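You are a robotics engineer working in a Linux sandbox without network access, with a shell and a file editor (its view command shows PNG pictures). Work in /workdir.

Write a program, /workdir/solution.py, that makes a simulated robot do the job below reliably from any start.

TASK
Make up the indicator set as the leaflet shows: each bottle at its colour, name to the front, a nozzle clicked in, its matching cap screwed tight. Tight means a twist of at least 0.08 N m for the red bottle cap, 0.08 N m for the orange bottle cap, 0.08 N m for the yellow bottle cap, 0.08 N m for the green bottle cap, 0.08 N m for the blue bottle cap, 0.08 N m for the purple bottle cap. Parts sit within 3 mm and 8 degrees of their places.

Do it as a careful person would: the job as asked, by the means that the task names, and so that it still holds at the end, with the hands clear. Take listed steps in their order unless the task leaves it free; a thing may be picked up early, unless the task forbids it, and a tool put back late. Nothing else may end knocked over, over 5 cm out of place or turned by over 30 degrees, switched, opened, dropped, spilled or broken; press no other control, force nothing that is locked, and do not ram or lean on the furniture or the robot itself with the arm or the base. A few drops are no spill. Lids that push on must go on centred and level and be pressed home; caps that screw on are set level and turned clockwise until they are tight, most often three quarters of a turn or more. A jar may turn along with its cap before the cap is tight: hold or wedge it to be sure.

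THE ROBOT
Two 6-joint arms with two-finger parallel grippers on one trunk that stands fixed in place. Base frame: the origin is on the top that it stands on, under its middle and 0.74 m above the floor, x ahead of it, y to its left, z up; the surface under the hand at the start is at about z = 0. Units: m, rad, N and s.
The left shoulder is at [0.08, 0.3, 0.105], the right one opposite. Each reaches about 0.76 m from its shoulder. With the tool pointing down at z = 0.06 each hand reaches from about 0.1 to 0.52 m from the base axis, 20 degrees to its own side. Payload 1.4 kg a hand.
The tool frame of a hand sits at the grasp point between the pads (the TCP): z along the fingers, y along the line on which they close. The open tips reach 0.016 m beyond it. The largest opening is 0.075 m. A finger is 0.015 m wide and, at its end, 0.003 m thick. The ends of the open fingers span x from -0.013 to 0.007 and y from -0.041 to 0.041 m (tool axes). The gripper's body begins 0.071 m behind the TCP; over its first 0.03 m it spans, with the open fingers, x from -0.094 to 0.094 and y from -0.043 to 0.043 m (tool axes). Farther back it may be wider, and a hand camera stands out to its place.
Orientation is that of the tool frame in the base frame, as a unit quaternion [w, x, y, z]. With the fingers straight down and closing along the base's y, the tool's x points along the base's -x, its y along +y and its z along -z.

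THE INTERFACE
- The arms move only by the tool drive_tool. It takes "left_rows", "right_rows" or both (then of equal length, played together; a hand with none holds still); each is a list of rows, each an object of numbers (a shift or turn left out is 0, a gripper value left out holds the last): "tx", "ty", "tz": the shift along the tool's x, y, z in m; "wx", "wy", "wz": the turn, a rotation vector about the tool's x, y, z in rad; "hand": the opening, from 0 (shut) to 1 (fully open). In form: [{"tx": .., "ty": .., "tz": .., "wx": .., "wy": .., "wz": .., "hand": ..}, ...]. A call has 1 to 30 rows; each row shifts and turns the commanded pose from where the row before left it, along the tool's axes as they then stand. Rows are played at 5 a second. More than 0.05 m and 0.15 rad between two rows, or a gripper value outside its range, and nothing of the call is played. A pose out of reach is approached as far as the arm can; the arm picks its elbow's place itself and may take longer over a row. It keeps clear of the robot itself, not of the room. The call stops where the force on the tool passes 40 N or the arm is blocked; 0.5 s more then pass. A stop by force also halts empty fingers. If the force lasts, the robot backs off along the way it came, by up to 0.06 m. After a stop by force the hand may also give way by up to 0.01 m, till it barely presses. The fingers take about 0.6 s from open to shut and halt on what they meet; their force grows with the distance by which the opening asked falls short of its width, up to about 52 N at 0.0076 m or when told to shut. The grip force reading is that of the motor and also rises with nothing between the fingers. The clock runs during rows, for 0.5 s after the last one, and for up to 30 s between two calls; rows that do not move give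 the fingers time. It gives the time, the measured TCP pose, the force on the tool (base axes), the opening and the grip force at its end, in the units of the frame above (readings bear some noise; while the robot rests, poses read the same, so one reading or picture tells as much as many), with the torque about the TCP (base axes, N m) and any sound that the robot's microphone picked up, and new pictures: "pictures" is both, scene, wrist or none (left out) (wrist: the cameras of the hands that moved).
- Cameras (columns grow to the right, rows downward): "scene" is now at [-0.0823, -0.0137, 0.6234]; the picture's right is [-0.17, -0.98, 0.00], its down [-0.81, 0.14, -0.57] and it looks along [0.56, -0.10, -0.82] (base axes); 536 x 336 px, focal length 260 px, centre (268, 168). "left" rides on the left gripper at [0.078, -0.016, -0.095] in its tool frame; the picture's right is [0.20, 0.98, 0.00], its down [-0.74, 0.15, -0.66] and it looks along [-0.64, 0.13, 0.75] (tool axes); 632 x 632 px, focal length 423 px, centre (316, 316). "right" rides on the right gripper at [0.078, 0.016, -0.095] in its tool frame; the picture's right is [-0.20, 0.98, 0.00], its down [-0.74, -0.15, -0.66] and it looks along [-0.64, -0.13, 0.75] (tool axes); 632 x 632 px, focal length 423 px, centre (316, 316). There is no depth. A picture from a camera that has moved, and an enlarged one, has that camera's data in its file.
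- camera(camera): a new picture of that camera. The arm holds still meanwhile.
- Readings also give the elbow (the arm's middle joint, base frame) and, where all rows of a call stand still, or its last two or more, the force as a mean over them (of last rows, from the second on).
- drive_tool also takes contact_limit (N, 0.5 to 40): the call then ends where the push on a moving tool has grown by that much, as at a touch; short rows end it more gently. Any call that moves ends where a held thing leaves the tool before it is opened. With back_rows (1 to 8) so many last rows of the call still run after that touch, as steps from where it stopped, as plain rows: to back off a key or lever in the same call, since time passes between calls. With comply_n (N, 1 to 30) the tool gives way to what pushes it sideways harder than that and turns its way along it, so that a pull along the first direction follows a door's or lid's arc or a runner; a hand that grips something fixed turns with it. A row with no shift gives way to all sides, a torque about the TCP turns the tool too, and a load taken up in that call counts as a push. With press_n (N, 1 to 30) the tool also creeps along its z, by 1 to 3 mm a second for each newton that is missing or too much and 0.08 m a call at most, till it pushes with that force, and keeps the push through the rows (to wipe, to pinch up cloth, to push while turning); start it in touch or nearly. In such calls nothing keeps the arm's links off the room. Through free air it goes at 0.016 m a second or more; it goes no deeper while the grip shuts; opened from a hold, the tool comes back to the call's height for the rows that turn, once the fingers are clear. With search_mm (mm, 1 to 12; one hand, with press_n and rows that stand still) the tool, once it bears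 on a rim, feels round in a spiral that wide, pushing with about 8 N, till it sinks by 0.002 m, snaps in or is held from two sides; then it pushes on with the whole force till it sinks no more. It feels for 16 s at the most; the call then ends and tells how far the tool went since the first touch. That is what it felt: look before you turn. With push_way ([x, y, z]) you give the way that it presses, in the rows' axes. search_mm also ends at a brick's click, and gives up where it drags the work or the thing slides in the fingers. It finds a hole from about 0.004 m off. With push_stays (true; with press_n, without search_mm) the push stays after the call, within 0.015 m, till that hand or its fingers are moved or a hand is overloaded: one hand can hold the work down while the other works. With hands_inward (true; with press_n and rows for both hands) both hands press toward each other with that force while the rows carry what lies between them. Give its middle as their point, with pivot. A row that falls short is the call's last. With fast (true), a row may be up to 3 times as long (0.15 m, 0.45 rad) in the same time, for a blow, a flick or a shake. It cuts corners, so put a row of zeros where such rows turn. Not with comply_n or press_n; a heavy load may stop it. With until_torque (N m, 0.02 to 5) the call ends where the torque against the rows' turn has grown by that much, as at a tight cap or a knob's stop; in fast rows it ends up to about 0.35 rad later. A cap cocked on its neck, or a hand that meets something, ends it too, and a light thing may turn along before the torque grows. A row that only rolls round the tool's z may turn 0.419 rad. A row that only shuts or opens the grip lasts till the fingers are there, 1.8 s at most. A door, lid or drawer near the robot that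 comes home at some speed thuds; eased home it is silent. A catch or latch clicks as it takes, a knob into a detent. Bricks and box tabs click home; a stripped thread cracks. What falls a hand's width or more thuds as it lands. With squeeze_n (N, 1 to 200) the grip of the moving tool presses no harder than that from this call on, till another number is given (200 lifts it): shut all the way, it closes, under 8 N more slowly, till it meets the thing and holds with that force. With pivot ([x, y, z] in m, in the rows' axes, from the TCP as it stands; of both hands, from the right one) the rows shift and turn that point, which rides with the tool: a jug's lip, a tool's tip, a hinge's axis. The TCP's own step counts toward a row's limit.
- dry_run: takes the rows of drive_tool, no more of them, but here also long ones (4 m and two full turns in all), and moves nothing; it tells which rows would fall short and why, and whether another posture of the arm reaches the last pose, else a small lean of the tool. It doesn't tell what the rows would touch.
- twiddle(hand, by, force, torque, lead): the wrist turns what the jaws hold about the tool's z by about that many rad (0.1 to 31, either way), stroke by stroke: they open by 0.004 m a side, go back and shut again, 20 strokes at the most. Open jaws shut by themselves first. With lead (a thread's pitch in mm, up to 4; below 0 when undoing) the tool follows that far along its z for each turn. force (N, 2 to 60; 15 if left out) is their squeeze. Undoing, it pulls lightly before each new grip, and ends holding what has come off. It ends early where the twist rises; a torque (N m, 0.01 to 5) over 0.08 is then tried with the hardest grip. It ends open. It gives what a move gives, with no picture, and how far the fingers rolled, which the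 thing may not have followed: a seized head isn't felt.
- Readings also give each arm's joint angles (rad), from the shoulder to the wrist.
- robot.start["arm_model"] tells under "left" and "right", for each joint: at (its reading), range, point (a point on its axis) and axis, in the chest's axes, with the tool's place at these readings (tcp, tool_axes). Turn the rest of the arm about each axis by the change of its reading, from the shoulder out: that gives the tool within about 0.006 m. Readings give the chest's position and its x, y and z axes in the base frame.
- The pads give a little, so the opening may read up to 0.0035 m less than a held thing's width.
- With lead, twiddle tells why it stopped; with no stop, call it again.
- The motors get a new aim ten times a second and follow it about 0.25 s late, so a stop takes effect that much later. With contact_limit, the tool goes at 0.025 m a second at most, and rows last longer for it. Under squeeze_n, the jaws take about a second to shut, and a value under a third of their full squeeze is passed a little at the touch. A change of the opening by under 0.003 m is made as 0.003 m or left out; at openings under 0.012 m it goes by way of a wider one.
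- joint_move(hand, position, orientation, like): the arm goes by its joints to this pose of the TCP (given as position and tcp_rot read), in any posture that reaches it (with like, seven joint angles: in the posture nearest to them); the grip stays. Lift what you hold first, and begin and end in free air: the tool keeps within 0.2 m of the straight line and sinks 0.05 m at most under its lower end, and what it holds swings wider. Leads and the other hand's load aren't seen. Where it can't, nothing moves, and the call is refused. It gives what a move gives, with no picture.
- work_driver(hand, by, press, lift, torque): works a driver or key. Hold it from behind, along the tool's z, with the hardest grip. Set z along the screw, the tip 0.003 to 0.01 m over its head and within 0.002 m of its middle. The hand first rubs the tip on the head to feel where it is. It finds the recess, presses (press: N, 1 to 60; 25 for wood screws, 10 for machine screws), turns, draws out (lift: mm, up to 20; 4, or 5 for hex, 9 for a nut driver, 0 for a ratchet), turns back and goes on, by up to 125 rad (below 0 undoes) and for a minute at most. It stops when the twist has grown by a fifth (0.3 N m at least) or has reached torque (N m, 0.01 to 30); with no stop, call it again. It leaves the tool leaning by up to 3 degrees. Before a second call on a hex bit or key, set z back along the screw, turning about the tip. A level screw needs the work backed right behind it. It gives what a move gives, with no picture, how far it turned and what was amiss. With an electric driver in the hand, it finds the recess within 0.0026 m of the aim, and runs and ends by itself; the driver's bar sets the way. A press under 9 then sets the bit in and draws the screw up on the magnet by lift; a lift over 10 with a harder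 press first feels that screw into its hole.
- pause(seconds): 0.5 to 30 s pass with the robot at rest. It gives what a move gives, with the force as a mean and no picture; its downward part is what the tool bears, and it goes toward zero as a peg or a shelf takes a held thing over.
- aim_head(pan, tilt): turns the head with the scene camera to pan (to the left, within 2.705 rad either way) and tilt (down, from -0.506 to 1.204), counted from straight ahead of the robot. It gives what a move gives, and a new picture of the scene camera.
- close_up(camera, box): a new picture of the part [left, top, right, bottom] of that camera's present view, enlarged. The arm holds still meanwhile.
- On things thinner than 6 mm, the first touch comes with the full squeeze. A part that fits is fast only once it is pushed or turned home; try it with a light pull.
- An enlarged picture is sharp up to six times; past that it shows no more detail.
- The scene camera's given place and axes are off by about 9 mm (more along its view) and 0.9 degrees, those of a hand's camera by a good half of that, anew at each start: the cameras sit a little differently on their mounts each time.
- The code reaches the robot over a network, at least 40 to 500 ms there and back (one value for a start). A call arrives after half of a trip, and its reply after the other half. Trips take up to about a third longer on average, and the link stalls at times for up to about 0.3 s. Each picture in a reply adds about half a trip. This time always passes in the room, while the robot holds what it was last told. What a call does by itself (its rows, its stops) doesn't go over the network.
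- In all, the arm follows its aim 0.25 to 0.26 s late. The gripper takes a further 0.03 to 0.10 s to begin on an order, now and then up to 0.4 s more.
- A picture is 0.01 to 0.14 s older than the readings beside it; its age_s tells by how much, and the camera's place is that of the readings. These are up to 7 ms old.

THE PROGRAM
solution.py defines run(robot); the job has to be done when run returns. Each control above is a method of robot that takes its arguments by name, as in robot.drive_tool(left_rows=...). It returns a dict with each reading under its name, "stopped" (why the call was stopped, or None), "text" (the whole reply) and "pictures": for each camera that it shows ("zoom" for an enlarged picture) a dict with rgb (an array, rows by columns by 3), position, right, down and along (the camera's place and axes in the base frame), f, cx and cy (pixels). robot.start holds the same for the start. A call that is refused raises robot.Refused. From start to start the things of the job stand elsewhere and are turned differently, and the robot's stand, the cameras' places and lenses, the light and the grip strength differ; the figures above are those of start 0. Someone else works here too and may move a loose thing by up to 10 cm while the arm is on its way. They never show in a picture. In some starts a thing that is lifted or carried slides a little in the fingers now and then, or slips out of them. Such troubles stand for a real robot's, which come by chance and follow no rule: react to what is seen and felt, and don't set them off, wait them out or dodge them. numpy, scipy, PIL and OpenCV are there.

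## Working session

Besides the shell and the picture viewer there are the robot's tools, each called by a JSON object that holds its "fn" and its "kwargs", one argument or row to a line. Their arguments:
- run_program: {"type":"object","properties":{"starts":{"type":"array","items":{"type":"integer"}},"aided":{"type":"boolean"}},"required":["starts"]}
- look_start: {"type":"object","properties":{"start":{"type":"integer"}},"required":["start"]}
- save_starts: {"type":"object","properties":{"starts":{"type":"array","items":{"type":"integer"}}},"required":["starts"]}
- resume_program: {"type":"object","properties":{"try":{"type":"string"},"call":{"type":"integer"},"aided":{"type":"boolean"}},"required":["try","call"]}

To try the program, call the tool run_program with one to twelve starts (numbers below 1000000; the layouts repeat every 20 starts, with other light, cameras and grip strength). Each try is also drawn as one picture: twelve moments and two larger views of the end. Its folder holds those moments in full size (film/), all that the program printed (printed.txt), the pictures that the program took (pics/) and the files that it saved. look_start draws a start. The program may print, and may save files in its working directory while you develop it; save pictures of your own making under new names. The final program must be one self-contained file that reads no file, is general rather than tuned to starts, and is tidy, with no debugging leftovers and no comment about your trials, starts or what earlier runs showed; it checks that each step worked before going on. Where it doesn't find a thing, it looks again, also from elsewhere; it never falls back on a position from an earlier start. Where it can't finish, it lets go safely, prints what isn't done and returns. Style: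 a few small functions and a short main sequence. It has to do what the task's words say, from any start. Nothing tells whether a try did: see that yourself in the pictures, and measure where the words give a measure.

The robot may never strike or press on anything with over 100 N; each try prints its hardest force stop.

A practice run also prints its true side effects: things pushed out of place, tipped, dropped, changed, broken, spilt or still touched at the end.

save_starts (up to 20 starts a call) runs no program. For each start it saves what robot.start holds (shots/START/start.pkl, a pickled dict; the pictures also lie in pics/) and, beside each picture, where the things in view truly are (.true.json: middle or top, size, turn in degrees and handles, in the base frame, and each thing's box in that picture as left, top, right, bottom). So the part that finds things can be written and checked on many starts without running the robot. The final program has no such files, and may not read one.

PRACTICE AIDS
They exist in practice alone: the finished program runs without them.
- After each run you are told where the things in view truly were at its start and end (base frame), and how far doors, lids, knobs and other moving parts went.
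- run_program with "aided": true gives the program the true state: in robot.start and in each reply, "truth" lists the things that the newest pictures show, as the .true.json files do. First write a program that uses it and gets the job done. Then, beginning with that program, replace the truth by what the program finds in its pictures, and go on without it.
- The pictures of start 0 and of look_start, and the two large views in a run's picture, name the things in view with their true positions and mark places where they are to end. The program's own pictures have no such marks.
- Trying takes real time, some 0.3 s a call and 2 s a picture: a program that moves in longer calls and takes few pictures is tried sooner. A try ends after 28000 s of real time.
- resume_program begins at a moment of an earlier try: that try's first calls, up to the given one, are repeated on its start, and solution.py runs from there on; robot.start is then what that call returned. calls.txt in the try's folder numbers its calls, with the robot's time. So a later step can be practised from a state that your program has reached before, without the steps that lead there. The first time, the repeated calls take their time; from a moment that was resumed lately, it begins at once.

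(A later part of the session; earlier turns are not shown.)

```bash
cd /workdir && cat src/i_steps.py src/z_main.py; cat dev/build.sh; ls dev; cat dev/hooks*.py; cat dev/fakeall.sh; cat dev/lg.sh
```

```text
# ---------------------------------------------------------------- the leaflet's steps

# How far above its final place a part meets the rim that it has to enter, and how far it may rest above that place.
ENTRY = {"bottle": RACK_TOP - SOCKET_FLOOR, "nozzle": STEM, "cap": 0.012}
SLACK = {"bottle": 0.005, "nozzle": 0.005, "cap": 0.009}
SEATING_FORCE = {"bottle": 8, "nozzle": 25, "cap": 5}
TWIST, TURN_STEP = 0.2, 7.5 * DEG  # N m on a cap, well over what makes it tight; its turn from row to row


def rise_of(bench, part, view):
    """How far above its place the view shows a part: infinite if it is askew or not there, None if hidden."""
    view, pieces = bench.view_of(part, part.pose, view), part.pieces(True)
    T, _ = search(pieces, shift(z=np.arange(0, 11, 2) * MM) @ part.pose, view, 0, 2 * MM)
    found = fit(pieces, T, [view], spread([0.8, 0.8, 3], [3, 3, 3]), 3 * MM)
    if found.shown > 0.4:
        return (at(found.pose) - at(part.pose))[2] if found.score > 0.45 and lean(found.pose) < 8 * DEG else np.inf


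def set_in(bench, part, goal):
    """Fetch a part and set it into or onto its place, feeling for the way in where it meets a rim."""
    arm, kind = fetch(bench, part, goal), part.kind
    for _ in range(3):
        _, goal = bring(arm, goal)
        if not holds(arm, kind):
            raise Failure(f"the {part} has slid in the fingers")
        clicks = bench.clicks
        lower(arm, goal, ENTRY[kind] + 0.005, 0.0009)
        touched = part.pose[2, 3]
        if bench.clicks == clicks and (kind == "nozzle" or touched > goal[2, 3] + SLACK[kind]):
            arm.rest(2, search_mm=4, **arm.pressing(SEATING_FORCE[kind]))
        if bench.clicks > clicks or part.pose[2, 3] < max(goal[2, 3] + SLACK[kind], touched - 0.004):
            release(arm)
            part.pose, part.placed, part.done = goal, True, kind == "bottle" or bench.clicks > clicks
            if rise_of(bench, part, arm.look()) == np.inf:
                part.lose()
                raise Failure(f"the {part} has not stayed in its place")
            return
        arm.slide(UP @ goal @ inv(arm.hold), 0.04)
    raise Failure(f"the {part} does not go into its place")


def take_hold(arm, part, tool):
    """Grip a part at its place in the set."""
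    arm.travel(arm.joints_for(UP @ tool), WIDTH[part.kind] + SPARE)
    arm.look()
    close_in(arm, part, tool)
    if not holds(arm, part.kind):
        part.lose()
        raise Failure(f"the {part} is not in its place")


def rack_bottle(bench, i):
    set_in(bench, bench.bottles[i], bench.place("bottle", i))


def share_out_nozzles(bench):
    """Give each open bottle a nozzle, so that as many as can be go straight from their places."""
    def cost(nozzle, goal):
        return 20 if nozzle.pose is None else min(plan_carry(bench, nozzle, goal, False).cost, 6)

    wanted = [i for i, nozzle in enumerate(bench.nozzles) if not nozzle.placed]
    loose = [bench.nozzles[i] for i in wanted]
    costs = [[cost(nozzle, bench.place("nozzle", i)) - 0.1 * i * nozzle.tries for nozzle in loose] for i in wanted]
    for i, k in zip(wanted, linear_sum_assignment(costs)[1]):
        bench.nozzles[i] = loose[k]


def fit_nozzle(bench, i):
    nozzles, goal = bench.nozzles, bench.place("nozzle", i)
    if not nozzles[i].placed:
        survey(bench, ("block", "nozzle"))
        share_out_nozzles(bench)
        set_in(bench, nozzles[i], goal)
    nozzle = nozzles[i]
    if not nozzle.done:
        offers = [(arm, *best_tools(arm, nozzle, goal[None], grips("nozzle", np.zeros(1)))) for arm in bench.arms]
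        arm, _, tools = min(offers, key=lambda offer: offer[1][0, 0])
        take_hold(arm, nozzle, shift(z=0.003) @ tools[0, 0])
        clicks = bench.clicks
        arm.rest(2, search_mm=3, **arm.pressing(30))
        release(arm)
        rise = rise_of(bench, nozzle, arm.look())
        nozzle.done = bench.clicks > clicks or (rise is not None and rise < 0.0015)
        if not nozzle.done:
            raise Failure("the nozzle has not clicked in")


def longest_stroke(bench, cap):
    """The arm that can turn a cap the farthest in one grip, and the tool poses of that clockwise stroke."""
    offers = []
    for arm, grip in itertools.product(bench.arms, grips("cap", np.array([0, -10, 10, -20, 20]) * DEG)):
        tools = shift(z=2 * MM) @ cap.pose @ turn(2, -np.arange(96) * TURN_STEP) @ grip
        costs = arm.effort(tools, WIDTH["cap"] + SPARE, bench.obstacles(arm, cap), 0.003)
        costs += arm.effort(UP @ tools, WIDTH["cap"] + SPARE, bench.obstacles(arm, cap), 0.008)
        costs[joint_room(arm.joints_for(tools)) < 0.1] = np.inf
        for run in np.ma.clump_unmasked(np.ma.masked_invalid(costs)):
            gain = len(tools[run][:31]) - 4 * costs[run].mean() - 3 * apart(arm.tool, cap.pose)
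            offers.append((gain, arm, tools[run][:31]))
    _, arm, tools = max(offers, key=lambda offer: offer[0], default=(0, None, []))
    if len(tools) < 8:
        raise NoWay(f"there is no room to turn the {cap}")
    return arm, tools


def stroke(arm, tools):
    """Turn the gripped cap along the tool poses until it resists. Gives the turn, and whether it did resist."""
    level = shift(z=arm.tool[2, 3] - tools[0, 2, 3])
    reply = arm.drive([arm.reading_for(level @ T) for T in tools[1:]], until_torque=TWIST, **arm.pressing(3))
    reached = np.linalg.norm(tools[:, :3, :3] - arm.tool[:3, :3], axis=(1, 2)).argmin()
    return reached, "torque" in (reply["stopped"] or "")


def screw_cap(bench, i):
    cap = bench.caps[i]
    if not cap.placed:
        set_in(bench, cap, bench.place("cap", i))
    arm, tools = longest_stroke(bench, cap)
    take_hold(arm, cap, tools[0])
    turned, resisted = 0, False
    while turned < 5 * np.pi * 2:
        reached, resists = stroke(arm, tools)
        turned += max(reached, 1) * TURN_STEP
        if resisted and resists and reached <= 3:
            break
        resisted = resists
        arm.rest(opening=WIDTH["cap"] + SPARE)
        arm.drive([arm.reading_for(T) for T in tools[reached::-1][:30]])
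        arm.settle(tools[0], 0.001)
        arm.rest(opening=0, squeeze_n=SQUEEZE["cap"])
    release(arm)
    rise = rise_of(bench, cap, arm.look())
    cap.done = resists and rise != np.inf and (turned > 3 * np.pi or (rise or 0) < 0.003)
    if not cap.done:
        raise Failure(f"the {cap} has not screwed down")


def check_set(bench):
    """Look the rack over from the head. What is missing there, or faces the wrong way, is to be done again."""
    view = zoom_on(bench, apply(bench.rack.pose, box([-50, 30], [-190, 190], [0, 120])))
    rack = bench.rack.pose
    found = fit(bench.rack.pieces(), rack, [bench.view_of(bench.rack, rack, view)], spread_in(view.pose, rack, 3, 0.3))
    view.pose = rack @ inv(found.pose) @ view.pose
    for stack in zip(bench.bottles, bench.nozzles, bench.caps):
        bottle, *upper = placed = [part for part in stack if part.placed] or [None]
        if bottle and rise_of(bench, placed[-1], view) == np.inf:
            placed[-1].lose()
        elif bottle and not upper and read_faces(bench.view_of(bottle, bottle.pose, view), bottle.pose)[0] < -0.5:
            bottle.placed = bottle.done = False
            bottle.faces = np.array([0, 0, 0, -1.0])
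            bottle.pose = bottle.pose @ turn(2, np.pi / 2)


def work_through(bench, step, parts, bases):
    """Do a step at each colour whose base is ready, trying again where it fails."""
    for _ in range(5):
        wanted = [i for i in range(6) if bases[i].done and not parts[i].done]
        if not wanted:
            return
        for i in wanted:
            try:
                step(bench, i)
            except Failure as failure:
                print(f"Trouble at {COLOURS[i]}: {failure}.")
                parts[i].tries += 1
                for arm in bench.arms:
                    arm.shunned += [arm.q] * bool(arm.tool[2, 3] < 0.17)
                recover(bench)
        with suppress(Failure):
            check_set(bench)


def finish(bench):
    """Get the hands clear and tell what is not done."""
    recover(bench)
    for arm in bench.arms:
        with suppress(Failure):
            arm.park()
    undone = [f"{colour} {part.kind}" for parts in (bench.bottles, bench.nozzles, bench.caps)
              for colour, part in zip(COLOURS, parts) if not part.done]
    print("Not done: " + ", ".join(undone) + "." if undone else "The indicator set is made up.")


def run(robot):
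    bench = Bench(robot)
    try:
        get_ready(bench)
        for _ in range(2):
            work_through(bench, rack_bottle, bench.bottles, [bench.rack] * 6)
            work_through(bench, fit_nozzle, bench.nozzles, bench.bottles)
            work_through(bench, screw_cap, bench.caps, bench.nozzles)
    except Failure as failure:
        print(f"Cannot go on: {failure}.")
    finish(bench)
#!/bin/sh
# build.sh [experiment file]
cd /workdir; cat src/*.py dev/hooks.py $1 > solution.py; python3 -m py_compile solution.py && wc -l solution.py
ba0.py
build.sh
cal0.py
cal1.py
cal2.py
calx.py
col0.py
det.py
det2.py
dims0.py
dims1.py
dims2.py
ed.py
exp1.py
exp10.py
exp11.py
exp12.py
exp13.py
exp2.py
exp3.py
exp4.py
exp5.py
exp6.py
exp7.py
exp8.py
exp9.py
exp_common.py
fake.py
fakeall.sh
fing0.py
fing1.py
hooks.py
hts.pkl
hts.py
kin.py
lay_0.pkl
lay_1.pkl
lay_10.pkl
lay_11.pkl
lay_12.pkl
lay_13.pkl
lay_14.pkl
lay_15.pkl
lay_16.pkl
lay_17.pkl
lay_18.pkl
lay_19.pkl
lay_2.pkl
lay_3.pkl
lay_4.pkl
lay_5.pkl
lay_6.pkl
lay_7.pkl
lay_8.pkl
lay_9.pkl
layouts.pkl
lg.sh
lib.py
mont.py
mot.py
offs.py
rackfit0.py
racks.pkl
replay.py
scene0.py
scene1.py
scene2.py
selfc.py
selfc2.py
selfc3.py
selfc4.py
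selfc5.py
selfc6.py
top.py
tx.py
v.py
vis0.py


# ================= development hooks (not in the final program)
import pickle as _pk, time as _tm, traceback as _tb, functools as _ft, re as _re, os as _os
np.set_printoptions(precision=4, suppress=True, linewidth=200)
_S = dict(n=0, clock=0, replies=[], f=None, t0=_tm.time(), depth=0, bench=None)
def L(*a):
    if _S['f'] is None: _S['f'] = open(_os.environ.get('LOGTO', 'log.txt'), 'w')
    print(f"[{_S['n']:4d} {_S['clock']:6.1f} {_tm.time()-_S['t0']:5.0f}]", ' ' * _S['depth'], *a, file=_S['f'], flush=True)
def P(T):
    if T is None: return None
    return f"({T[0,3]*1e3:.1f},{T[1,3]*1e3:.1f},{T[2,3]*1e3:.1f} h{heading(T[:3,0 if lean(T)<0.8 or lean(T)>1.9 else 2])/DEG:.0f} l{lean(T)/DEG:.1f})"
def D(A, B):
    "B relative to A, world axes"
    return f"[{' '.join(f'{v:.1f}' for v in (at(B)-at(A))*1e3)} | {' '.join(f'{v:.1f}' for v in untwist(B@inv(A))[3:]/DEG)}]"
_call = Bench.call
def _logged_call(self, control, **a):
    _S['bench'] = self; _S['n'] += 1
    r = _call(self, control, **a)
    _S['clock'] = r.get('clock', _S['clock'])
    _S['replies'].append((_S['n'], control, {k: v for k, v in a.items() if 'rows' not in k}, {**r, 'pictures': {c: {k: v for k, v in p.items() if k != 'rgb'} for c, p in r.get('pictures', {}).items()}}))
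    side = next((s for s in SIDE if s + '_rows' in a or a.get('hand') == s), None)
    opts = {k: v for k, v in a.items() if 'rows' not in k and k != 'push_way'}
    if side and (opts.keys() - {'pictures'} or r['stopped'] or 'sound' in r['text']):
        arm = self.arms[side == 'right']
        L('call', control, side, opts, 'tool', P(arm.tool), 'w%.1f' % (arm.opening * 1e3), 'F', r[side + '_ft_force'], 'g', r[side + '_grip_force'], 'stop:', (r['stopped'] or '')[:75],
          {k: v for k, v in r.items() if not k.startswith(('left', 'right', 'chest', 'head', 'stopped')) and k not in ('text', 'pictures', 'truth', 'clock', 'stopped')})
    return r
Bench.call = _logged_call
def _wrap(owner, name, before=None, after=None, nest=False):
    g = globals(); f = getattr(owner, name) if owner else g.get(name)
    if f is None: return
    @_ft.wraps(f)
    def w(*a, **k):
        b = before(*a, **k) if before else None
        _S['depth'] += nest
        try: r = f(*a, **k)
        except Failure as e:
            if nest: L('FAIL', name, e)
            raise
        finally: _S['depth'] -= nest
        if after: after(r, b, *a, **k)
        return r
    if owner: setattr(owner, name, w)
    else: g[name] = w
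_wrap(Arm, 'calibrate', lambda s, T, c: s.tool, lambda r, b, s, T, c: L('calib', s.side, len(s.sightings), 'jump', D(b, T), 'resid', D(inv(s.correction) @ T, T), 'sd', (np.sqrt(np.diag(c)) / [MM, MM, MM, DEG, DEG, DEG]).round(2)))
_wrap(Arm, 'settle', lambda s, T, t: (_S['n'], s.tool), lambda r, b, s, T, t: L('settle', _S['n'] - b[0], D(T, b[1]), '->', D(T, s.tool)))
_wrap(Arm, 'travel', lambda s, q, o=None: (_S['n'], _tm.process_time()), lambda r, b, s, q, o=None: L('travel', s.side, _S['n'] - b[0], (q / DEG).round(), D(forward(s.side, q), s.reading), 'cpu %.1f' % (_tm.process_time() - b[1])))
_wrap(Bench, 'observe', lambda s, v: ({t: t.pose for t in s.loose()}, _tm.process_time()), lambda r, b, s, v: L('observe', 'cpu %.1f' % (_tm.process_time() - b[1]), '; '.join(f"{t} {'NEW ' + P(t.pose) if b[0][t] is None else '%.1f' % (apart(b[0][t], t.pose) * 1e3)}" for t in r), 'LOST', [str(t) for t in b[0] if t.pose is None and b[0][t] is not None]))
_wrap(None, 'plan_carry', lambda *a, **k: _tm.process_time(), lambda r, b, bench, part, goal, detours=True: detours and L('plan', part, P(part.pose), part.faces.round(1), r.arm.side, 'cost %.2f' % r.cost, P(r.tool), 'spot', P(r.spot), 'cpu %.1f' % (_tm.process_time() - b)))
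_wrap(None, 'measure_hold', lambda arm, v: arm.load.pose, lambda r, b, arm, v: L('hold', (untwist(inv(arm.tool) @ arm.load.pose @ inv(b) @ arm.tool) / [MM, MM, MM, DEG, DEG, DEG]).round(1), 'foot', D(b, arm.load.pose), 'score %.2f shown %.2f' % (_S['fit'].score, _S['fit'].shown)))
_wrap(None, 'fit_mount', None, lambda r, b, side, *a: L('mount', side, D(nominal_mount(side), r.pose), round(r.score, 2)))
for _n in ('get_ready', 'rack_bottle', 'fit_nozzle', 'screw_cap', 'pick', 'put_down', 'survey', 'bring', 'release', 'lower', 'read_name', 'draw_clear', 'recover', 'check_set', 'take_hold', 'set_in'):
    _wrap(None, _n, (lambda n: lambda *a, **k: L(n, *[str(x) for x in a if isinstance(x, (int, Thing))]) if n not in ('survey', 'read_name') else None)(_n), None, True)
_wrap(None, 'stroke', None, lambda r, b, arm, tools: L('stroke', len(tools), r, D(tools[r[0]], arm.tool)))
_fit = fit
def fit(*a, **k):
    _S['fit'] = r = _fit(*a, **k); return r
_wrap(None, 'rise_of', None, lambda r, b, bench, part, v: L('rise', part, r and round(r * 1e3, 1), D(part.pose, _S['fit'].pose), 'score %.2f shown %.2f' % (_S['fit'].score, _S['fit'].shown)))
_S['views'] = []
def _keep(view, bench, arm):
    things = [bench.rack, bench.leaflet, bench.block] + bench.parts
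    _S['views'].append(dict(n=_S['n'], cam=arm.side if arm else 'zoom' if _S['n'] else 'scene', pose=view.pose, f=view.f, centre=view.centre, open=np.packbits(view.open > 0.5), shape=view.open.shape,
                            tool=arm and arm.tool, opening=arm and arm.opening, load=arm and arm.load and things.index(arm.load), things=[dict(t.__dict__) for t in things]))
_wrap(Arm, 'look', None, lambda v, b, s, *a, **k: _keep(v, s.bench, s))
_wrap(Bench, 'head_view', None, lambda v, b, s, p: _keep(v, s, None))
def snapshot(bench, name):
    if _os.environ.get('LOGTO'): return
    things = [bench.rack, bench.leaflet, bench.block] + bench.bottles + bench.caps + bench.nozzles
    _pk.dump(dict(things=[t.__dict__ for t in things], head=bench.head_correction, scene=bench.overview, n=_S['n'],
                  arms=[{**{k: v for k, v in a.__dict__.items() if k != 'bench'}, 'load': a.load and things.index(a.load)} for a in bench.arms]), open(f'snap_{name}.pkl', 'wb'))
    L('SNAP', name)
def restore(robot, path):
    s = _pk.load(open(path, 'rb')); robot.start.setdefault('pictures', {})['scene'] = s['scene']; bench = Bench(robot)
    things = [bench.rack, bench.leaflet, bench.block] + bench.parts
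    for t, d in zip(things, s['things']): t.__dict__.update(d)
    for a, d in zip(bench.arms, s['arms']):
        a.__dict__.update(d); a.load = a.load and things[a.load]; a.take_readings(robot.start)
    bench.head_correction = s['head']; _S['n'] = s['n']
    return bench
for _n in ('get_ready', 'rack_bottle', 'fit_nozzle', 'screw_cap'):
    _wrap(None, _n, None, (lambda n: lambda r, b, bench, *a: snapshot(bench, f"{n}{''.join(str(x) for x in a if isinstance(x, int))}"))(_n))
_run = run
def run(robot):
    _S['start'] = {**robot.start, 'pictures': {c: {k: v for k, v in p.items() if k != 'rgb'} for c, p in robot.start.get('pictures', {}).items()}}
    try: globals().get('experiment', _run)(robot)
    except Exception: L(_tb.format_exc()); print(_tb.format_exc()[-200:])
    finally:
        _pk.dump((_S['start'], _S['replies']), open('replies.pkl', 'wb')); _pk.dump(_S['views'], open('views.pkl', 'wb')); L('END')
        print('calls', _S['n'], 'clock', _S['clock'], 'real', round(_tm.time() - _S['t0']), 'cpu', round(_tm.process_time()))
def restore_view(robot, run, n):
    import glob
    d = '/workdir/runs/' + run
    snaps = [(_pk.load(open(f, 'rb'))['n'], f) for f in glob.glob(d + '/snap_*.pkl')]
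    bench = restore(robot, max(s for s in snaps if s[0] <= n)[1])
    rec = next(r for r in _pk.load(open(d + '/views.pkl', 'rb')) if r['n'] == n)
    for t, dd in zip([bench.rack, bench.leaflet, bench.block] + bench.parts, rec['things']): t.__dict__.update(dd)
    arm = bench.arms[rec['cam'] == 'right']; arm.correction = np.eye(4); arm.correction = rec['tool'] @ inv(arm.tool)
    if rec['load']: arm.load = bench.things[rec['load']]; arm.hold = inv(arm.tool) @ arm.load.pose; arm.shut = True
    _S['n'] = n
    return bench, arm
cd /workdir; (timeout 560 python3 dev/fake.py 0 1 2 3 4 5 6 7 8 9 > /tmp/f1.txt 2>&1 & timeout 560 python3 dev/fake.py 10 11 12 13 14 15 16 17 18 19 > /tmp/f2.txt 2>&1; wait); cat /tmp/f1.txt /tmp/f2.txt | sed -E "$1" | uniq | cut -c1-400
#!/bin/sh
# lg.sh run from to [keep]
f=$(ls -d /workdir/runs/$1* | head -1)/log.txt
awk -v a=$2 -v b=$3 '{n=substr($0,2,4)+0} /^\[/{p=(n>=a&&n<=b)} p' $f | grep -v -E "${4:-calib|travel|settle|observe| lower$| bring$| release$}" | sed -E 's/^\[ *([0-9]+) +([0-9.]+) +[0-9]+\] +/\1 /; s/stopped in row/row/; s/\((left|right) hand\): //; s/the force on the tool changed.*\{/TOUCH {/; s/drive_tool //; s/call //; s/the (left|right) tool went since the first touch/went/; s/, .stops so far.: [0-9]+//; s/stop:  \{\}//; s/contact_limit/cl/' | cut -c1-${W:-220}
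```

```bash
cd /workdir && cat dev/fake.py; cat dev/lib.py; cat dev/ed.py; cat dev/v.py; cat dev/tx.py; ls runs
```

```text
"""Kinematic stand-in with oracle perception, to exercise planning on the saved layouts."""
import sys,os,glob,pickle,json,time
os.environ['LOGTO']='/tmp/fake.txt'; os.chdir('/tmp')
for _f in sorted(glob.glob('/workdir/src/*.py'))+['/workdir/dev/hooks.py']: exec(compile(open(_f).read(),_f,'exec'))
LAY=pickle.load(open('/workdir/dev/layouts.pkl','rb'))
class Fake:
    class Refused(Exception): pass
    def __init__(s,n):
        s.start=pickle.load(open(f'/workdir/shots/{n}/start.pkl','rb')); s.T={}; s.w={h:0.075 for h in SIDE}; s.t=0; s.width=0.032; s.calls=0; s.pics=0; s.turned=0
        for h in SIDE:
            T=shift(*s.start[h+'_position']); T[:3,:3]=Rotation.from_quat(np.roll(s.start[h+'_tcp_rot'],-1)).as_matrix(); s.T[h]=T
    def reply(s):
        r=dict(stopped=None,text='',clock=s.t,pictures={})
        for h in SIDE: r.update({h+'_position':at(s.T[h]).tolist(),h+'_tcp_rot':np.roll(Rotation.from_matrix(s.T[h][:3,:3]).as_quat(),1).tolist(),h+'_gripper_width':s.w[h],h+'_ft_force':[0,0,0],h+'_grip_force':0})
        return r
    def drive_tool(s,**k):
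        s.calls+=1; s.t+=0.8; stop=None
        for h in SIDE:
            rows=k.get(h+'_rows',[]); assert len(rows)<=30
            for r in rows:
                d=np.array([r.get(a,0) for a in ('tx','ty','tz','wx','wy','wz')]); assert np.linalg.norm(d[:3])<=0.05 and np.linalg.norm(d[3:])<=0.15,d
                if 'until_torque' in k:
                    s.turned+=np.linalg.norm(d[3:])
                    if s.turned>12.6: stop='torque'; break
                if k.get('contact_limit')==4:
                    arm=s.bench.arms[h=='right']; low=fingertips(arm,true_frames(h,inverse(h,s.T[h]@twist(d)),arm.errors)[-1])
                    if low<0: s.T[h]=shift(z=-low)@s.T[h]@twist(d); stop='touch'; break
                s.T[h]=s.T[h]@twist(d); s.t+=0.2; assert joint_room(inverse(h,s.T[h]))>-0.001,('limit',inverse(h,s.T[h]))
                if 'hand' in r: s.w[h]=r['hand']*0.075 if r['hand']>0 else s.width
        return {**s.reply(),'stopped':stop,**({'heard':'snap'} if k.get('press_n',0)>20 else {})}
def setup(n,rng):
    fk=Fake(n); b=fk.bench=Bench(fk); th=LAY[n]
    blk=[t for t in th if t['name']=='nozzle block']; sv=pickle.load(open(f'/workdir/dev/lay_{n}.pkl','rb')); off=shift(*sv['off'])
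    b.rack.pose,b.leaflet.pose=(off@t['pose'] for t in sv['things'][:2])
    b.block.pose=shift(*blk[0]['centre'][:2])@turn(2,(blk[0]['yaw']+90)*DEG) if blk else off@sv['things'][2]['pose']
    nz=[]; th=[{**t,'centre':[0.1639,-0.237,0.02]} if n==10 and t['name']=='yellow bottle cap' else t for t in th]
    for t in th:
        x,y,_=t['centre']; c=t['name'].split()[0]
        if 'dropper bottle' in t['name']: p=b.bottles[COLOURS.index(c)]; p.pose=shift(x,y)@turn(2,(t['yaw']+90)*DEG); p.faces[0]=1
        elif 'cap' in t['name']: b.caps[COLOURS.index(c)].pose=lying('cap',x,y,t['yaw']*DEG) if t['tilt']>45 else shift(x,y)
        elif 'dropper nozzle' in t['name'] and t['tilt']>45: nz.append(lying('nozzle',x,y,t['yaw']*DEG))
    H=b.holes()
    for T in nz: H.pop(0 if T[1,3]>b.block.pose[1,3] else -1)
    for p,T in zip(b.nozzles,sorted(nz+H,key=lambda T:-T[1,3])): p.pose=T
    for p in b.bottles+b.caps:
        while p.pose is None:
            x,y=rng.uniform(0.14,0.45),b.rack.pose[1,3]+rng.uniform(0.3,0.46)*(1 if p.kind=='bottle' else -1)
            if clearance(np.array([[[x,y,0.02,0.001]]]),b.obstacles(None),table=False)[0]>0.035: p.pose=shift(x,y); p.faces[0]=1
    return fk,b
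def _look(arm):
    arm.rest(); arm.bench.robot.pics+=1
    if len(arm.sightings)<8: arm.sightings.append(0)
Arm.look=_look; Bench.observe=lambda s,v:s.loose(); measure_hold=lambda arm,v:None; rise_of=lambda *a:0; check_set=lambda b:None
Thing.lose=lambda s:None
OUT=[]
_ft=feel_table
def feel_table(*a): OUT[-1]+='t'; return _ft(*a)
_pick,_rel,_draw,_ls=pick,release,draw_clear,longest_stroke
def pick(b,arm,part,tool): OUT.append(f"{str(part)[0]}{arm.side[0].upper()}{180-lean(tool)/DEG:.0f}"); b.robot.width=WIDTH[part.kind]; _pick(b,arm,part,tool)
def release(arm):
    if arm.load: OUT[-1]+=f">{180-lean(arm.tool)/DEG:.0f}"+('' if is_sunk(arm.load.pose) else '+' if standing(arm.load.pose) else '-')
    arm.bench.robot.turned=0; _rel(arm)
def draw_clear(b,p): OUT.append('draw'); _draw(b,p)
def longest_stroke(b,c):
    arm,t=_ls(b,c); OUT[-1]+=f"/{arm.side[0].upper()}{len(t)}s{180-lean(t[0])/DEG:.0f}"; return arm,t
def ready(b):
    for arm in b.arms:
        arm.swing(np.minimum(arm.q+[0,-0.1,0,0.1,0,0],JOINT_HIGH-0.05)); arm.swing(PARKED)
    for arm in b.arms[::-1]: calibrate(b,arm)
if __name__=='__main__':
  for n in map(int,sys.argv[1:]):
    fk,b=setup(n,np.random.default_rng(n)); t0=time.time(); OUT.clear()
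    L('=== start',n); ready(b); t1=fk.t
    for step,parts,bases in ((rack_bottle,b.bottles,[b.rack]*6),(fit_nozzle,b.nozzles,b.bottles),(screw_cap,b.caps,b.nozzles)):
        OUT.append('|'); work_through(b,step,parts,bases)
    print(n,' '.join(OUT),'t',round(fk.t),'calls',fk.calls,'cpu',round(time.time()-t0),'UNDONE' if not all(p.done for p in b.parts) else '',flush=True)
import glob,pickle,json,sys,time
for _f in sorted(glob.glob('/workdir/src/[a-y]_*.py')): exec(compile(open(_f).read(),_f,'exec'))
from PIL import Image
sys.path.insert(0,'/workdir/dev')
from mont import mont
np.set_printoptions(precision=4,suppress=True,linewidth=200)
def draw(view,items,crop=None,size=300,tracer=None):
    """items: list of (pieces,T)"""
    pts=[view.project(apply(T,(tracer or outline)(p,T,view).points)) for p,T in items]
    im=(255*(view.rgb/255.)**0.7).astype('u1'); im[(view.open<0.5)&(np.indices(view.open.shape).sum(0)%6==0)]=[0,120,255]
    if crop:
        a=np.vstack(pts[:1]); c=(a.min(0)+a.max(0))/2; h=np.ptp(a,axis=0).max()*0.5*crop; k=size/(2*h)
        im=cv2.warpAffine(im,np.array([[k,0,size/2-k*c[0]],[0,k,size/2-k*c[1]]]),(size,size),flags=cv2.INTER_CUBIC); pts=[(p-c)*k+size/2 for p in pts]
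    for p in pts:
        for u in np.clip(p,-999,9999): cv2.circle(im,tuple((u*16).astype(int)),14,(0,255,255),-1,cv2.LINE_AA,4)
    return im
def truth(s):
    th={}
    for f in glob.glob(f'/workdir/shots/{s}/pics/*.true.json'):
        for t in json.load(open(f))['things']: th[(t['name'],tuple(t['centre']))]=t
    return list(th.values())
def load_views(run):
    d=glob.glob(f'/workdir/runs/{run}*')[0] if run[-1]!='/' else '/workdir/runs/'+run[:-1]; out={}; fs=pic_files(d)
    for r in pickle.load(open(d+'/views.pkl','rb')):
        f=fs.get((r['n'],r['cam']),'')
        if not os.path.exists(f): continue
        v=View(dict(rgb=np.array(Image.open(f).convert('RGB')),f=r['f'],cx=r['centre'][0]+.5,cy=r['centre'][1]+.5),r['pose'])
        v.open=np.unpackbits(r['open'])[:v.open.size].reshape(r['shape']).astype('f4'); v.rec=r; out[r['n']]=v
    return out
def bench_at(v):
    b=Bench.__new__(Bench); ts=[Thing(**{k:copy.copy(x) for k,x in t.items() if k in Thing.__dataclass_fields__}) for t in v.rec['things']]
    b.rack,b.leaflet,b.block=ts[:3]; b.parts=ts[3:]; b.bottles,b.caps,b.nozzles=ts[3:9],ts[9:15],ts[15:]; b.arms=[]; b.things=ts
    return b
import os
def pic_files(d):
    st,rs=pickle.load(open(d+'/replies.pkl','rb')); fs=sorted(glob.glob(d+'/pics/*.png'),key=lambda f:int(f.split('/')[-1].split('_')[0])); out={}
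    for n,_,_,r in [(0,0,0,st)]+rs:
        for c in r['pictures']:
            f=next((f for f in fs if f.endswith(f'_{c}.png') and (n==0)==('/000_' in f)),None)
            if f: fs.remove(f); out[n,c]=f
    return out
def show_fit(view,pieces,T,size=260,crop=1.35,text=''):
    line=outline(pieces,T,view); uv=view.project(apply(T,line.points)); e,ok,hid=find_edges(view,line,T,2.0)
    miss=abs(((uv-e)*line.normals).sum(1))
    c=(uv.min(0)+uv.max(0))/2; h=np.ptp(uv,axis=0).max()*0.5*crop; k=size/(2*h)
    im=(255*(view.rgb/255.)**0.8).astype('u1'); im=cv2.warpAffine(im,np.array([[k,0,size/2-k*c[0]],[0,k,size/2-k*c[1]]]),(size,size),flags=cv2.INTER_CUBIC)
    for u,o,hd,m in zip((uv-c)*k+size/2,ok,hid,miss): cv2.circle(im,tuple((u*16).astype(int)),20,(0,100,255) if hd else (0,255,0) if o and m<1.5 else (255,0,255),-1,cv2.LINE_AA,4)
    cv2.putText(im,text,(2,size-5),0,0.45,(0,0,0),3); cv2.putText(im,text,(2,size-5),0,0.45,(255,255,255),1)
    return im
def layout_run(n): return glob.glob(f'/workdir/runs/01[567]_start{n}')[0]
def layout(n):
    th = {(t['name'], tuple(t['centre'])): t for t in truth(n)}
    st, rs = pickle.load(open(layout_run(n) + '/replies.pkl', 'rb'))
    for r in [st] + [r[3] for r in rs]:
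        for t in r.get('truth', []):
            if not any(k[0] == t['name'] and np.linalg.norm(np.subtract(k[1], t['centre'])) < 0.01 for k in th): th[t['name'], tuple(t['centre'])] = t
    return list(th.values())
def sub(p,a,b):
    p='/workdir/src/'+p; s=open(p).read(); assert s.count(a)==1,(p,a,s.count(a)); open(p,'w').write(s.replace(a,b))
def between(p,a,b,new):
    "replace from the start of a up to the start of b"
    p='/workdir/src/'+p; s=open(p).read(); assert s.count(a)==1,(p,a,s.count(a)); i=s.index(a); j=s.index(b,i+1) if b else len(s); open(p,'w').write(s[:i]+new+s[j:])
import sys; sys.path.insert(0,'/workdir/dev')
from lib import *
V=load_views(sys.argv[1]+'/')
ims=[]
for n in map(int,sys.argv[2:]):
    v=V[n]; im=(255*(v.rgb/255.)**0.8).astype('u1'); im=cv2.resize(im,(420,int(420*im.shape[0]/im.shape[1])),interpolation=cv2.INTER_AREA); im=np.pad(im,((0,max(0,420-im.shape[0])),(0,0),(0,0)))[:420]; cv2.putText(im,str(n),(5,20),0,0.7,(255,255,0),2); ims.append(im)
while len(ims)%3: ims.append(0*ims[0])
Image.fromarray(np.vstack([np.hstack(ims[i:i+3]) for i in range(0,len(ims),3)])).save('/tmp/a.png')
import pickle,sys,glob
st,rs=pickle.load(open(sorted(glob.glob('/workdir/runs/'+sys.argv[1]+'*'))[0]+'/replies.pkl','rb'))
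for n,c,a,r in rs:
    if n in map(int,sys.argv[2:]): print(n,c,a); print('\n'.join(l for l in r['text'].split('\n') if not l.startswith(('chest','head','clock')) and 'ft_torque' not in l and 'elbow' not in l[:12] and 'mean force' not in l)); print()
002_start5
003_start5
004_start5
005_start5
006_start5
007_start5
008_start5
009_start5
010_start5
011_start5
012_start5
013_start5
014_start5
015_start0
015_start1
015_start2
015_start3
016_start10
016_start11
016_start4
016_start5
016_start6
016_start7
016_start8
016_start9
017_start12
017_start13
017_start14
017_start15
017_start16
017_start17
017_start18
017_start19
018_start21
018_start25
019_start21
020_start25
021_start25
022_start21
023_start24
023_start27
024_start27
```

```bash
cd /workdir && cat runs/023_start24/printed.txt | head -30; echo; cat runs/023_start27/printed.txt | head -30; grep -n -E "fit_nozzle|screw_cap|rack_bottle|SNAP" runs/023_start24/log.txt | head -60
```

```text
Trouble at purple: the purple bottle is not where it was.
Trouble at red: the grip on the nozzle has missed.
Trouble at purple: the nozzle has not stayed in its place.
Trouble at red: the nozzle has not stayed in its place.
Trouble at purple: the right arm has come too near to the robot's body.
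Trouble at red: the right arm has come too near to the robot's body.
Trouble at purple: the right arm has come too near to the robot's body.
Trouble at red: the right arm has come too near to the robot's body.
Trouble at purple: the right arm has come too near to the robot's body.
Trouble at red: the right arm has come too near to the robot's body.
Trouble at purple: the right arm has come too near to the robot's body.
Trouble at orange: the right arm has come too near to the robot's body.
Trouble at yellow: the right arm has come too near to the robot's body.
Trouble at green: the right arm has come too near to the robot's body.
Trouble at blue: the right arm has come too near to the robot's body.
Trouble at orange: the right arm has come too near to the robot's body.
Trouble at yellow: the right arm has come too near to the robot's body.
Trouble at green: the right arm has come too near to the robot's body.
Trouble at blue: the right arm has come too near to the robot's body.
Trouble at orange: the right arm has come too near to the robot's body.
Trouble at yellow: the right arm has come too near to the robot's body.
Trouble at green: the right arm has come too near to the robot's body.
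Trouble at blue: the right arm has come too near to the robot's body.
Trouble at orange: the right arm has come too near to the robot's body.
Trouble at yellow: the right arm has come too near to the robot's body.
Trouble at green: the right arm has come too near to the robot's body.
Trouble at blue: the right arm has come too near to the robot's body.
Trouble at orange: the right arm has come too near to the robot's body.
Trouble at yellow: the right arm has come too near to the robot's body.
Trouble at green: the right arm has come too near to the robot's body.

Trouble at yellow: the nozzle does not go into its place.
Trouble at purple: the nozzle has not stayed in its place.
Trouble at purple: the nozzle is not where it was.
Trouble at purple: the nozzle is not where it was.
Trouble at purple: the nozzle is not where it was.
Trouble at purple: the nozzle is not where it was.
Trouble at orange: the orange cap has not stayed in its place.
Trouble at green: the green cap is not where it was.
Trouble at green: the green cap is not where it was.
Trouble at green: the green cap is not where it was.
Trouble at green: the green cap is not where it was.
Trouble at green: the green cap is not where it was.
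Trouble at orange: the nozzle cannot be gripped where it is.
Trouble at purple: the nozzle is not to be found.
Trouble at orange: the nozzle cannot be gripped where it is.
Trouble at purple: the nozzle is not to be found.
Trouble at orange: the nozzle cannot be gripped where it is.
Trouble at purple: the nozzle is not to be found.
Trouble at orange: the nozzle cannot be gripped where it is.
Trouble at purple: the nozzle is not to be found.
Trouble at orange: the nozzle cannot be gripped where it is.
Trouble at purple: the nozzle is not to be found.
Not done: orange nozzle, purple nozzle, orange cap, purple cap.
calls 1072 clock 2167.4 real 3423 cpu 249
40:[  43   74.9   124]  SNAP get_ready
41:[  43   74.9   124]  rack_bottle 0
63:[  62  103.2   167]  SNAP rack_bottle0
64:[  62  103.2   167]  rack_bottle 1
86:[  80  129.2   212]  SNAP rack_bottle1
87:[  80  129.2   212]  rack_bottle 2
109:[ 102  160.4   267]  SNAP rack_bottle2
110:[ 102  160.4   267]  rack_bottle 3
132:[ 122  192.4   312]  SNAP rack_bottle3
133:[ 122  192.4   312]  rack_bottle 4
178:[ 164  257.8   431]  SNAP rack_bottle4
179:[ 164  257.8   431]  rack_bottle 5
208:[ 188  293.7   490]   FAIL rack_bottle the purple bottle is not where it was
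217:[ 191  298.8   498]  rack_bottle 5
252:[ 220  345.4   569]  SNAP rack_bottle5
261:[ 222  347.3   572]  fit_nozzle 0
293:[ 251  390.1   638]   FAIL fit_nozzle the grip on the nozzle has missed
295:[ 253  393.6   644]  fit_nozzle 1
324:[ 285  449.8   752]  SNAP fit_nozzle1
325:[ 285  449.8   752]  fit_nozzle 2
349:[ 305  484.5   809]  SNAP fit_nozzle2
350:[ 305  484.5   809]  fit_nozzle 3
373:[ 323  513.6   861]  SNAP fit_nozzle3
374:[ 323  513.6   861]  fit_nozzle 4
407:[ 352  572.8   971]  SNAP fit_nozzle4
408:[ 352  572.8   971]  fit_nozzle 5
463:[ 403  663.8  1129]   FAIL fit_nozzle the nozzle has not stayed in its place
473:[ 405  665.3  1131]  fit_nozzle 0
537:[ 479  817.1  1400]   FAIL fit_nozzle the nozzle has not stayed in its place
539:[ 480  818.4  1401]  fit_nozzle 5
568:[ 505  871.5  1483]   FAIL fit_nozzle the right arm has come too near to the robot's body
572:[ 510  875.5  1493]  fit_nozzle 0
578:[ 511  877.8  1499]   FAIL fit_nozzle the right arm has come too near to the robot's body
580:[ 515  880.8  1505]  fit_nozzle 5
586:[ 516  881.7  1507]   FAIL fit_nozzle the right arm has come too near to the robot's body
590:[ 521  885.5  1516]  fit_nozzle 0
596:[ 522  887.5  1520]   FAIL fit_nozzle the right arm has come too near to the robot's body
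598:[ 526  890.6  1525]  fit_nozzle 5
604:[ 527  891.6  1527]   FAIL fit_nozzle the right arm has come too near to the robot's body
608:[ 532  895.4  1533]  fit_nozzle 0
614:[ 533  897.6  1539]   FAIL fit_nozzle the right arm has come too near to the robot's body
616:[ 537  900.6  1544]  fit_nozzle 5
622:[ 538  901.7  1546]   FAIL fit_nozzle the right arm has come too near to the robot's body
626:[ 543  905.5  1553]  screw_cap 1
630:[ 544  906.2  1555]   FAIL screw_cap the right arm has come too near to the robot's body
632:[ 548  909.3  1561]  screw_cap 2
636:[ 549  910.0  1562]   FAIL screw_cap the right arm has come too near to the robot's body
638:[ 553  913.1  1568]  screw_cap 3
642:[ 554  913.8  1569]   FAIL screw_cap the right arm has come too near to the robot's body
644:[ 558  916.8  1575]  screw_cap 4
648:[ 559  917.6  1577]   FAIL screw_cap the right arm has come too near to the robot's body
652:[ 564  921.4  1585]  screw_cap 1
656:[ 565  922.2  1587]   FAIL screw_cap the right arm has come too near to the robot's body
658:[ 569  925.3  1593]  screw_cap 2
662:[ 570  926.1  1594]   FAIL screw_cap the right arm has come too near to the robot's body
664:[ 574  929.1  1600]  screw_cap 3
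668:[ 575  929.9  1602]   FAIL screw_cap the right arm has come too near to the robot's body
670:[ 579  933.0  1608]  screw_cap 4
674:[ 580  933.7  1609]   FAIL screw_cap the right arm has come too near to the robot's body
678:[ 585  937.5  1617]  screw_cap 1
```

```bash
cd /workdir && for r in 023_start24 023_start27 022_start21 021_start25; do echo == $r; grep -E "search_mm|rise nozzle|hold " runs/$r/log.txt | sed -E 's/^\[ *([0-9]+) +([0-9.]+) +[0-9]+\] +/\1 /; s/call drive_tool //; s/the (left|right) tool went since the first touch/went/; s/, .stops so far.: [0-9]+//' | grep -B1 -A1 "press_n.: [23][05]" | cut -c1-250; done
```

```text
== 023_start24
272 hold [ 0.1 -0.   0.1 -0.  -0.6 -0. ] foot [0.1 -0.1 -0.1 | -0.4 -0.4 0.0] score 0.81 shown 0.55
282 left {'search_mm': 4, 'press_n': 25} tool (268.6,28.3,99.3 h135 l170.4) w13.6 F [0.4, 0.1, -0.3] g 35.1 stop: stopped in row 2 (left hand): it sank and bears again, or is held from two  {'went': [-0.0012, 0.0009, -0.0063], 'heard': 'snap', 'harde
285 rise nozzle 0.3 [0.1 0.2 0.3 | 0.1 0.5 0.0] score 0.90 shown 1.00
295 hold [ 0.1 -0.1 -0.1 -0.1 -1.2  0. ] foot [0.3 0.3 0.1 | 0.9 -0.8 0.0] score 1.00 shown 0.42
302 right {'search_mm': 4, 'press_n': 25} tool (269.6,-32.7,99.6 h-136 l169.2) w13.6 F [-0.3, -0.1, 2.0] g 34.3 stop: stopped in row 2 (right hand): it sank and bears again, or is held from two {'went': [-0.0005, -0.0008, -0.0063], 'heard': 'snap', '
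305 rise nozzle 1.7 [0.1 -0.1 1.7 | 0.2 1.3 -0.0] score 0.97 shown 1.00
316 hold [ 0.1 -0.1 -0.1 -0.  -0.2  0. ] foot [0.0 -0.1 0.1 | 0.1 -0.1 -0.0] score 0.86 shown 0.37
320 right {'search_mm': 4, 'press_n': 25} tool (268.2,-92.6,99.3 h-135 l168.2) w13.8 F [-0.2, -0.3, 2.9] g 31.9 stop: stopped in row 2 (right hand): it sank and bears again, or is held from two {'went': [-0.0008, -0.0016, -0.0066], 'heard': 'snap', '
323 rise nozzle 1.5 [0.1 -0.0 1.5 | -0.2 0.7 0.0] score 0.93 shown 1.00
335 hold [-0.6 -0.  -0.5  0.2 -0.1  0. ] foot [0.6 0.2 0.5 | -0.1 -0.2 -0.0] score 0.93 shown 0.43
341 right {'search_mm': 4, 'press_n': 25} tool (267.6,-148.2,106.3 h-151 l179.7) w13.8 F [-0.1, -1.3, 8.8] g 30.6 stop:  {'went': [-0.0002, 0.0001, -0.0001], 'hardest press of base, trunk or arm so far': '40 N'}
344 hold [ 0.3 -0.   0.   0.1 -0.9  0. ] foot [0.1 -0.0 -0.0 | 0.4 -0.8 -0.0] score 0.80 shown 0.43
349 right {'search_mm': 4, 'press_n': 25} tool (268.3,-148.8,99.2 h-151 l179.4) w13.8 F [0.7, -0.4, 0.8] g 31.5 stop: stopped in row 2 (right hand): it sank and bears again, or is held from two {'went': [-0.0015, -0.0007, -0.006], 'heard': 'snap', 'h
352 rise nozzle 0.6 [-0.0 0.1 0.6 | -0.2 0.8 -0.0] score 0.96 shown 1.00
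--
391 hold [ 0.  0.  0.  0. -0. -0.] foot [0.0 0.0 0.0 | 0.0 -0.0 0.0] score 0.29 shown 0.58
400 right {'search_mm': 4, 'press_n': 25} tool (268.9,-205.8,103.5 h-164 l179.3) w13.6 F [0.3, -0.7, 10.4] g 33.1 stop:  {'went': [-0.0003, -0.0001, 0.0], 'hardest press of base, trunk or arm so far': '40 N'}
403 rise nozzle inf [0.1 0.0 0.5 | -0.0 0.2 -0.0] score 0.00 shown 1.00
--
442 hold [-0.5  0.2  0.2  0.1  0.8 -0.2] foot [0.1 0.3 0.1 | -0.7 0.4 0.0] score 0.80 shown 0.30
452 right {'search_mm': 4, 'press_n': 25} tool (264.3,74.5,95.8 h-145 l114.3) w13.8 F [-0.9, -0.3, 8.1] g 31.9 stop:  {'went': [-0.0016, -0.0075, -0.0024], 'hardest press of base, trunk or arm so far': '40 N'}
455 hold [ 0.  0. -0.  0. -0. -0.] foot [0.0 0.0 0.0 | 0.0 -0.0 -0.0] score 0.73 shown 0.44
464 right {'search_mm': 4, 'press_n': 25} tool (268.6,72.6,95.5 h-152 l109.8) w13.8 F [-1.7, -2.6, 7.9] g 32.2 stop:  {'went': [0.0003, -0.0117, -0.0031], 'hardest press of base, trunk or arm so far': '40 N'}
467 hold [  6.8  -0.    3.1  -0.  -12.1   0. ] foot [1.0 0.8 -4.6 | 8.4 -8.7 0.3] score 0.85 shown 0.43
476 right {'search_mm': 4, 'press_n': 25} tool (267.6,83.8,96.2 h-140 l125.7) w13.6 F [-1.4, -2.1, 8.4] g 32.2 stop:  {'went': [0.0009, -0.0023, -0.0034], 'hardest press of base, trunk or arm so far': '40 N'}
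479 rise nozzle inf [-0.1 0.0 1.6 | -0.1 -0.3 -0.0] score 0.19 shown 1.00
498 hold [ 0.4  0.1  0.5  0.2  0.6 -0.2] foot [0.0 -0.0 -0.7 | -0.6 0.4 0.0] score 0.59 shown 0.45
505 right {'search_mm': 4, 'press_n': 25} tool (256.4,-205.8,93.5 h-145 l112.7) w13.6 F [-1.0, -1.8, 7.5] g 33.9 stop:  {'went': [-0.0099, 0.001, -0.0028], 'hardest press of base, trunk or arm so far': '40 N'}
== 023_start27
204 hold [0.3 0.1 0.1 0.  0.8 0. ] foot [-0.5 0.4 -0.1 | 0.4 0.7 0.0] score 0.53 shown 0.55
211 left {'search_mm': 4, 'press_n': 25} tool (287.7,71.6,98.5 h150 l178.7) w13.7 F [-0.4, 0.6, -0.3] g 31.8 stop: stopped in row 2 (left hand): it sank and bears again, or is held from two  {'went': [-0.0011, 0.0013, -0.0057], 'heard': 'snap'}
214 rise nozzle 1.1 [-0.0 -0.1 1.1 | 0.1 1.0 -0.0] score 0.90 shown 1.00
226 hold [ 0.2  0.1 -0.   0.  -0.6  0. ] foot [0.0 0.1 0.0 | 0.2 -0.6 -0.0] score 0.82 shown 0.47
233 left {'search_mm': 4, 'press_n': 25} tool (287.8,13.6,98.4 h-165 l177.6) w13.7 F [0.8, -1.1, 1.6] g 32.1 stop: stopped in row 2 (left hand): it sank and bears again, or is held from two  {'went': [-0.0013, 0.0006, -0.0059], 'heard': 'snap'}
236 rise nozzle 0.8 [-0.0 0.1 0.8 | -0.1 0.5 -0.0] score 0.86 shown 1.00
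--
270 hold [ 0.1  0.  -0.   0.  -0.2 -0. ] foot [0.0 0.0 0.0 | -0.2 -0.1 0.0] score 0.74 shown 0.44
281 left {'search_mm': 4, 'press_n': 25} tool (281.8,-34.4,97.1 h150 l110.4) w13.7 F [-1.7, 1.0, 8.7] g 32.2 stop:  {'went': [0.0006, 0.0103, -0.003]}
284 hold [-0.  0.  0. -0.  0. -0.] foot [0.0 0.0 0.0 | -0.0 -0.0 0.0] score 0.65 shown 0.52
295 left {'search_mm': 4, 'press_n': 25} tool (280.7,-36.1,96.9 h151 l110.6) w13.7 F [-0.5, -0.2, 7.1] g 32.7 stop:  {'went': [-0.0039, 0.0074, -0.0032]}
298 hold [-2.3 -0.1  3.4 -0.  24.7  0.1] foot [-2.5 2.6 -3.7 | 17.5 17.4 0.6] score 0.84 shown 0.44
309 left {'search_mm': 4, 'press_n': 25} tool (270.7,-36.0,98.4 h-50 l91.1) w13.7 F [-2.0, 4.4, 20.1] g 32.6 stop:  {'went': [-0.0034, 0.0064, 0.0082]}
314 hold [ 0.   0.1 -0.  -0.1  0.6  0.1] foot [-0.2 -0.1 0.2 | -0.5 0.3 -0.1] score 0.80 shown 0.47
329 hold [ 0.4  0.1  0.4 -0.  -1.5  0. ] foot [0.2 0.2 -0.3 | 0.8 -1.3 0.0] score 0.95 shown 0.50
334 right {'search_mm': 4, 'press_n': 25} tool (286.8,-106.0,99.8 h-150 l169.4) w13.7 F [-0.2, -0.1, 0.9] g 33.0 stop: stopped in row 2 (right hand): it sank and bears again, or is held from two {'went': [-0.0011, -0.0005, -0.0063], 'heard': 'snap'}
337 rise nozzle 1.6 [0.2 -0.3 1.6 | 0.5 1.0 -0.1] score 0.90 shown 1.00
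346 hold [-0.1  0.1  0.   0.1 -1.1 -0. ] foot [0.5 0.3 0.0 | 0.5 -1.0 0.0] score 0.94 shown 0.47
355 right {'search_mm': 4, 'press_n': 25} tool (287.5,-163.2,99.7 h-150 l168.9) w13.7 F [0.3, 0.6, 0.7] g 31.8 stop: stopped in row 2 (right hand): it sank and bears again, or is held from two {'went': [-0.0011, -0.0007, -0.006], 'heard': 'snap'}
358 rise nozzle 2.4 [-0.0 -0.2 2.4 | 0.2 0.7 -0.0] score 1.00 shown 1.00
--
403 hold [-0.3  0.1 -0.1 -0.  -0.3  0. ] foot [0.4 0.2 0.2 | 0.1 -0.3 -0.0] score 0.48 shown 0.64
411 right {'search_mm': 4, 'press_n': 25} tool (288.1,-219.7,105.0 h-165 l167.9) w13.7 F [-0.6, -0.9, 9.6] g 33.0 stop:  {'went': [0.0001, 0.0, 0.0001]}
414 rise nozzle inf [0.1 -0.1 2.8 | 0.7 0.5 0.0] score 0.43 shown 1.00
--
430 hold [ 0.3 -0.   0.1 -0.1 -0.8  0. ] foot [0.0 0.1 -0.1 | 0.6 -0.5 0.0] score 1.00 shown 0.50
436 right {'search_mm': 4, 'press_n': 25} tool (286.5,-46.9,99.9 h-135 l167.9) w13.7 F [-0.3, 0.1, 2.1] g 33.2 stop: stopped in row 2 (right hand): it sank and bears again, or is held from two {'went': [-0.0009, -0.0013, -0.0061], 'heard': 'snap'}
439 rise nozzle 1.4 [0.1 -0.1 1.4 | -0.0 1.0 -0.1] score 0.97 shown 1.00
== 022_start21
== 021_start25
```

```bash
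cd /workdir && grep -l "slipped" runs/*/printed.txt; grep -c slipped runs/*/printed.txt | grep -v ":0"; for r in 022_start21; do grep -n -B9 -A3 "FAIL bring.*slipped" runs/$r/log.txt | cut -c1-260; done
```

```text
runs/018_start21/printed.txt
runs/018_start21/printed.txt:2
```

```bash
cd /workdir && grep -h -E "^\[.* hold " runs/01[5-9]*/log.txt runs/02*/log.txt | sed -E 's/.*hold \[ *//; s/\] foot.*score/ /; s/shown//' | awk '{m=sqrt($1*$1+$3*$3); if (m>1.5 || $5>3 || $5<-3) print}' | head -40; grep -h -E "^\[.* hold " runs/01[5-9]*/log.txt runs/02*/log.txt | wc -l; ls runs/022_start21; tail -5 runs/022_start21/printed.txt
```

```text
-0.6  0.   2.1 -0.1  0.   0.   0.85  0.56
6.8  -0.    3.1  -0.  -12.1   0.   0.85  0.43
-2.3 -0.1  3.4 -0.  24.7  0.1  0.84  0.44
82
calls.txt
dry.pkl
film
film.png
log.txt
pics
printed.txt
replies.pkl
solution.py
views.pkl
calls 7 clock 84.3 real 637 cpu 7
```

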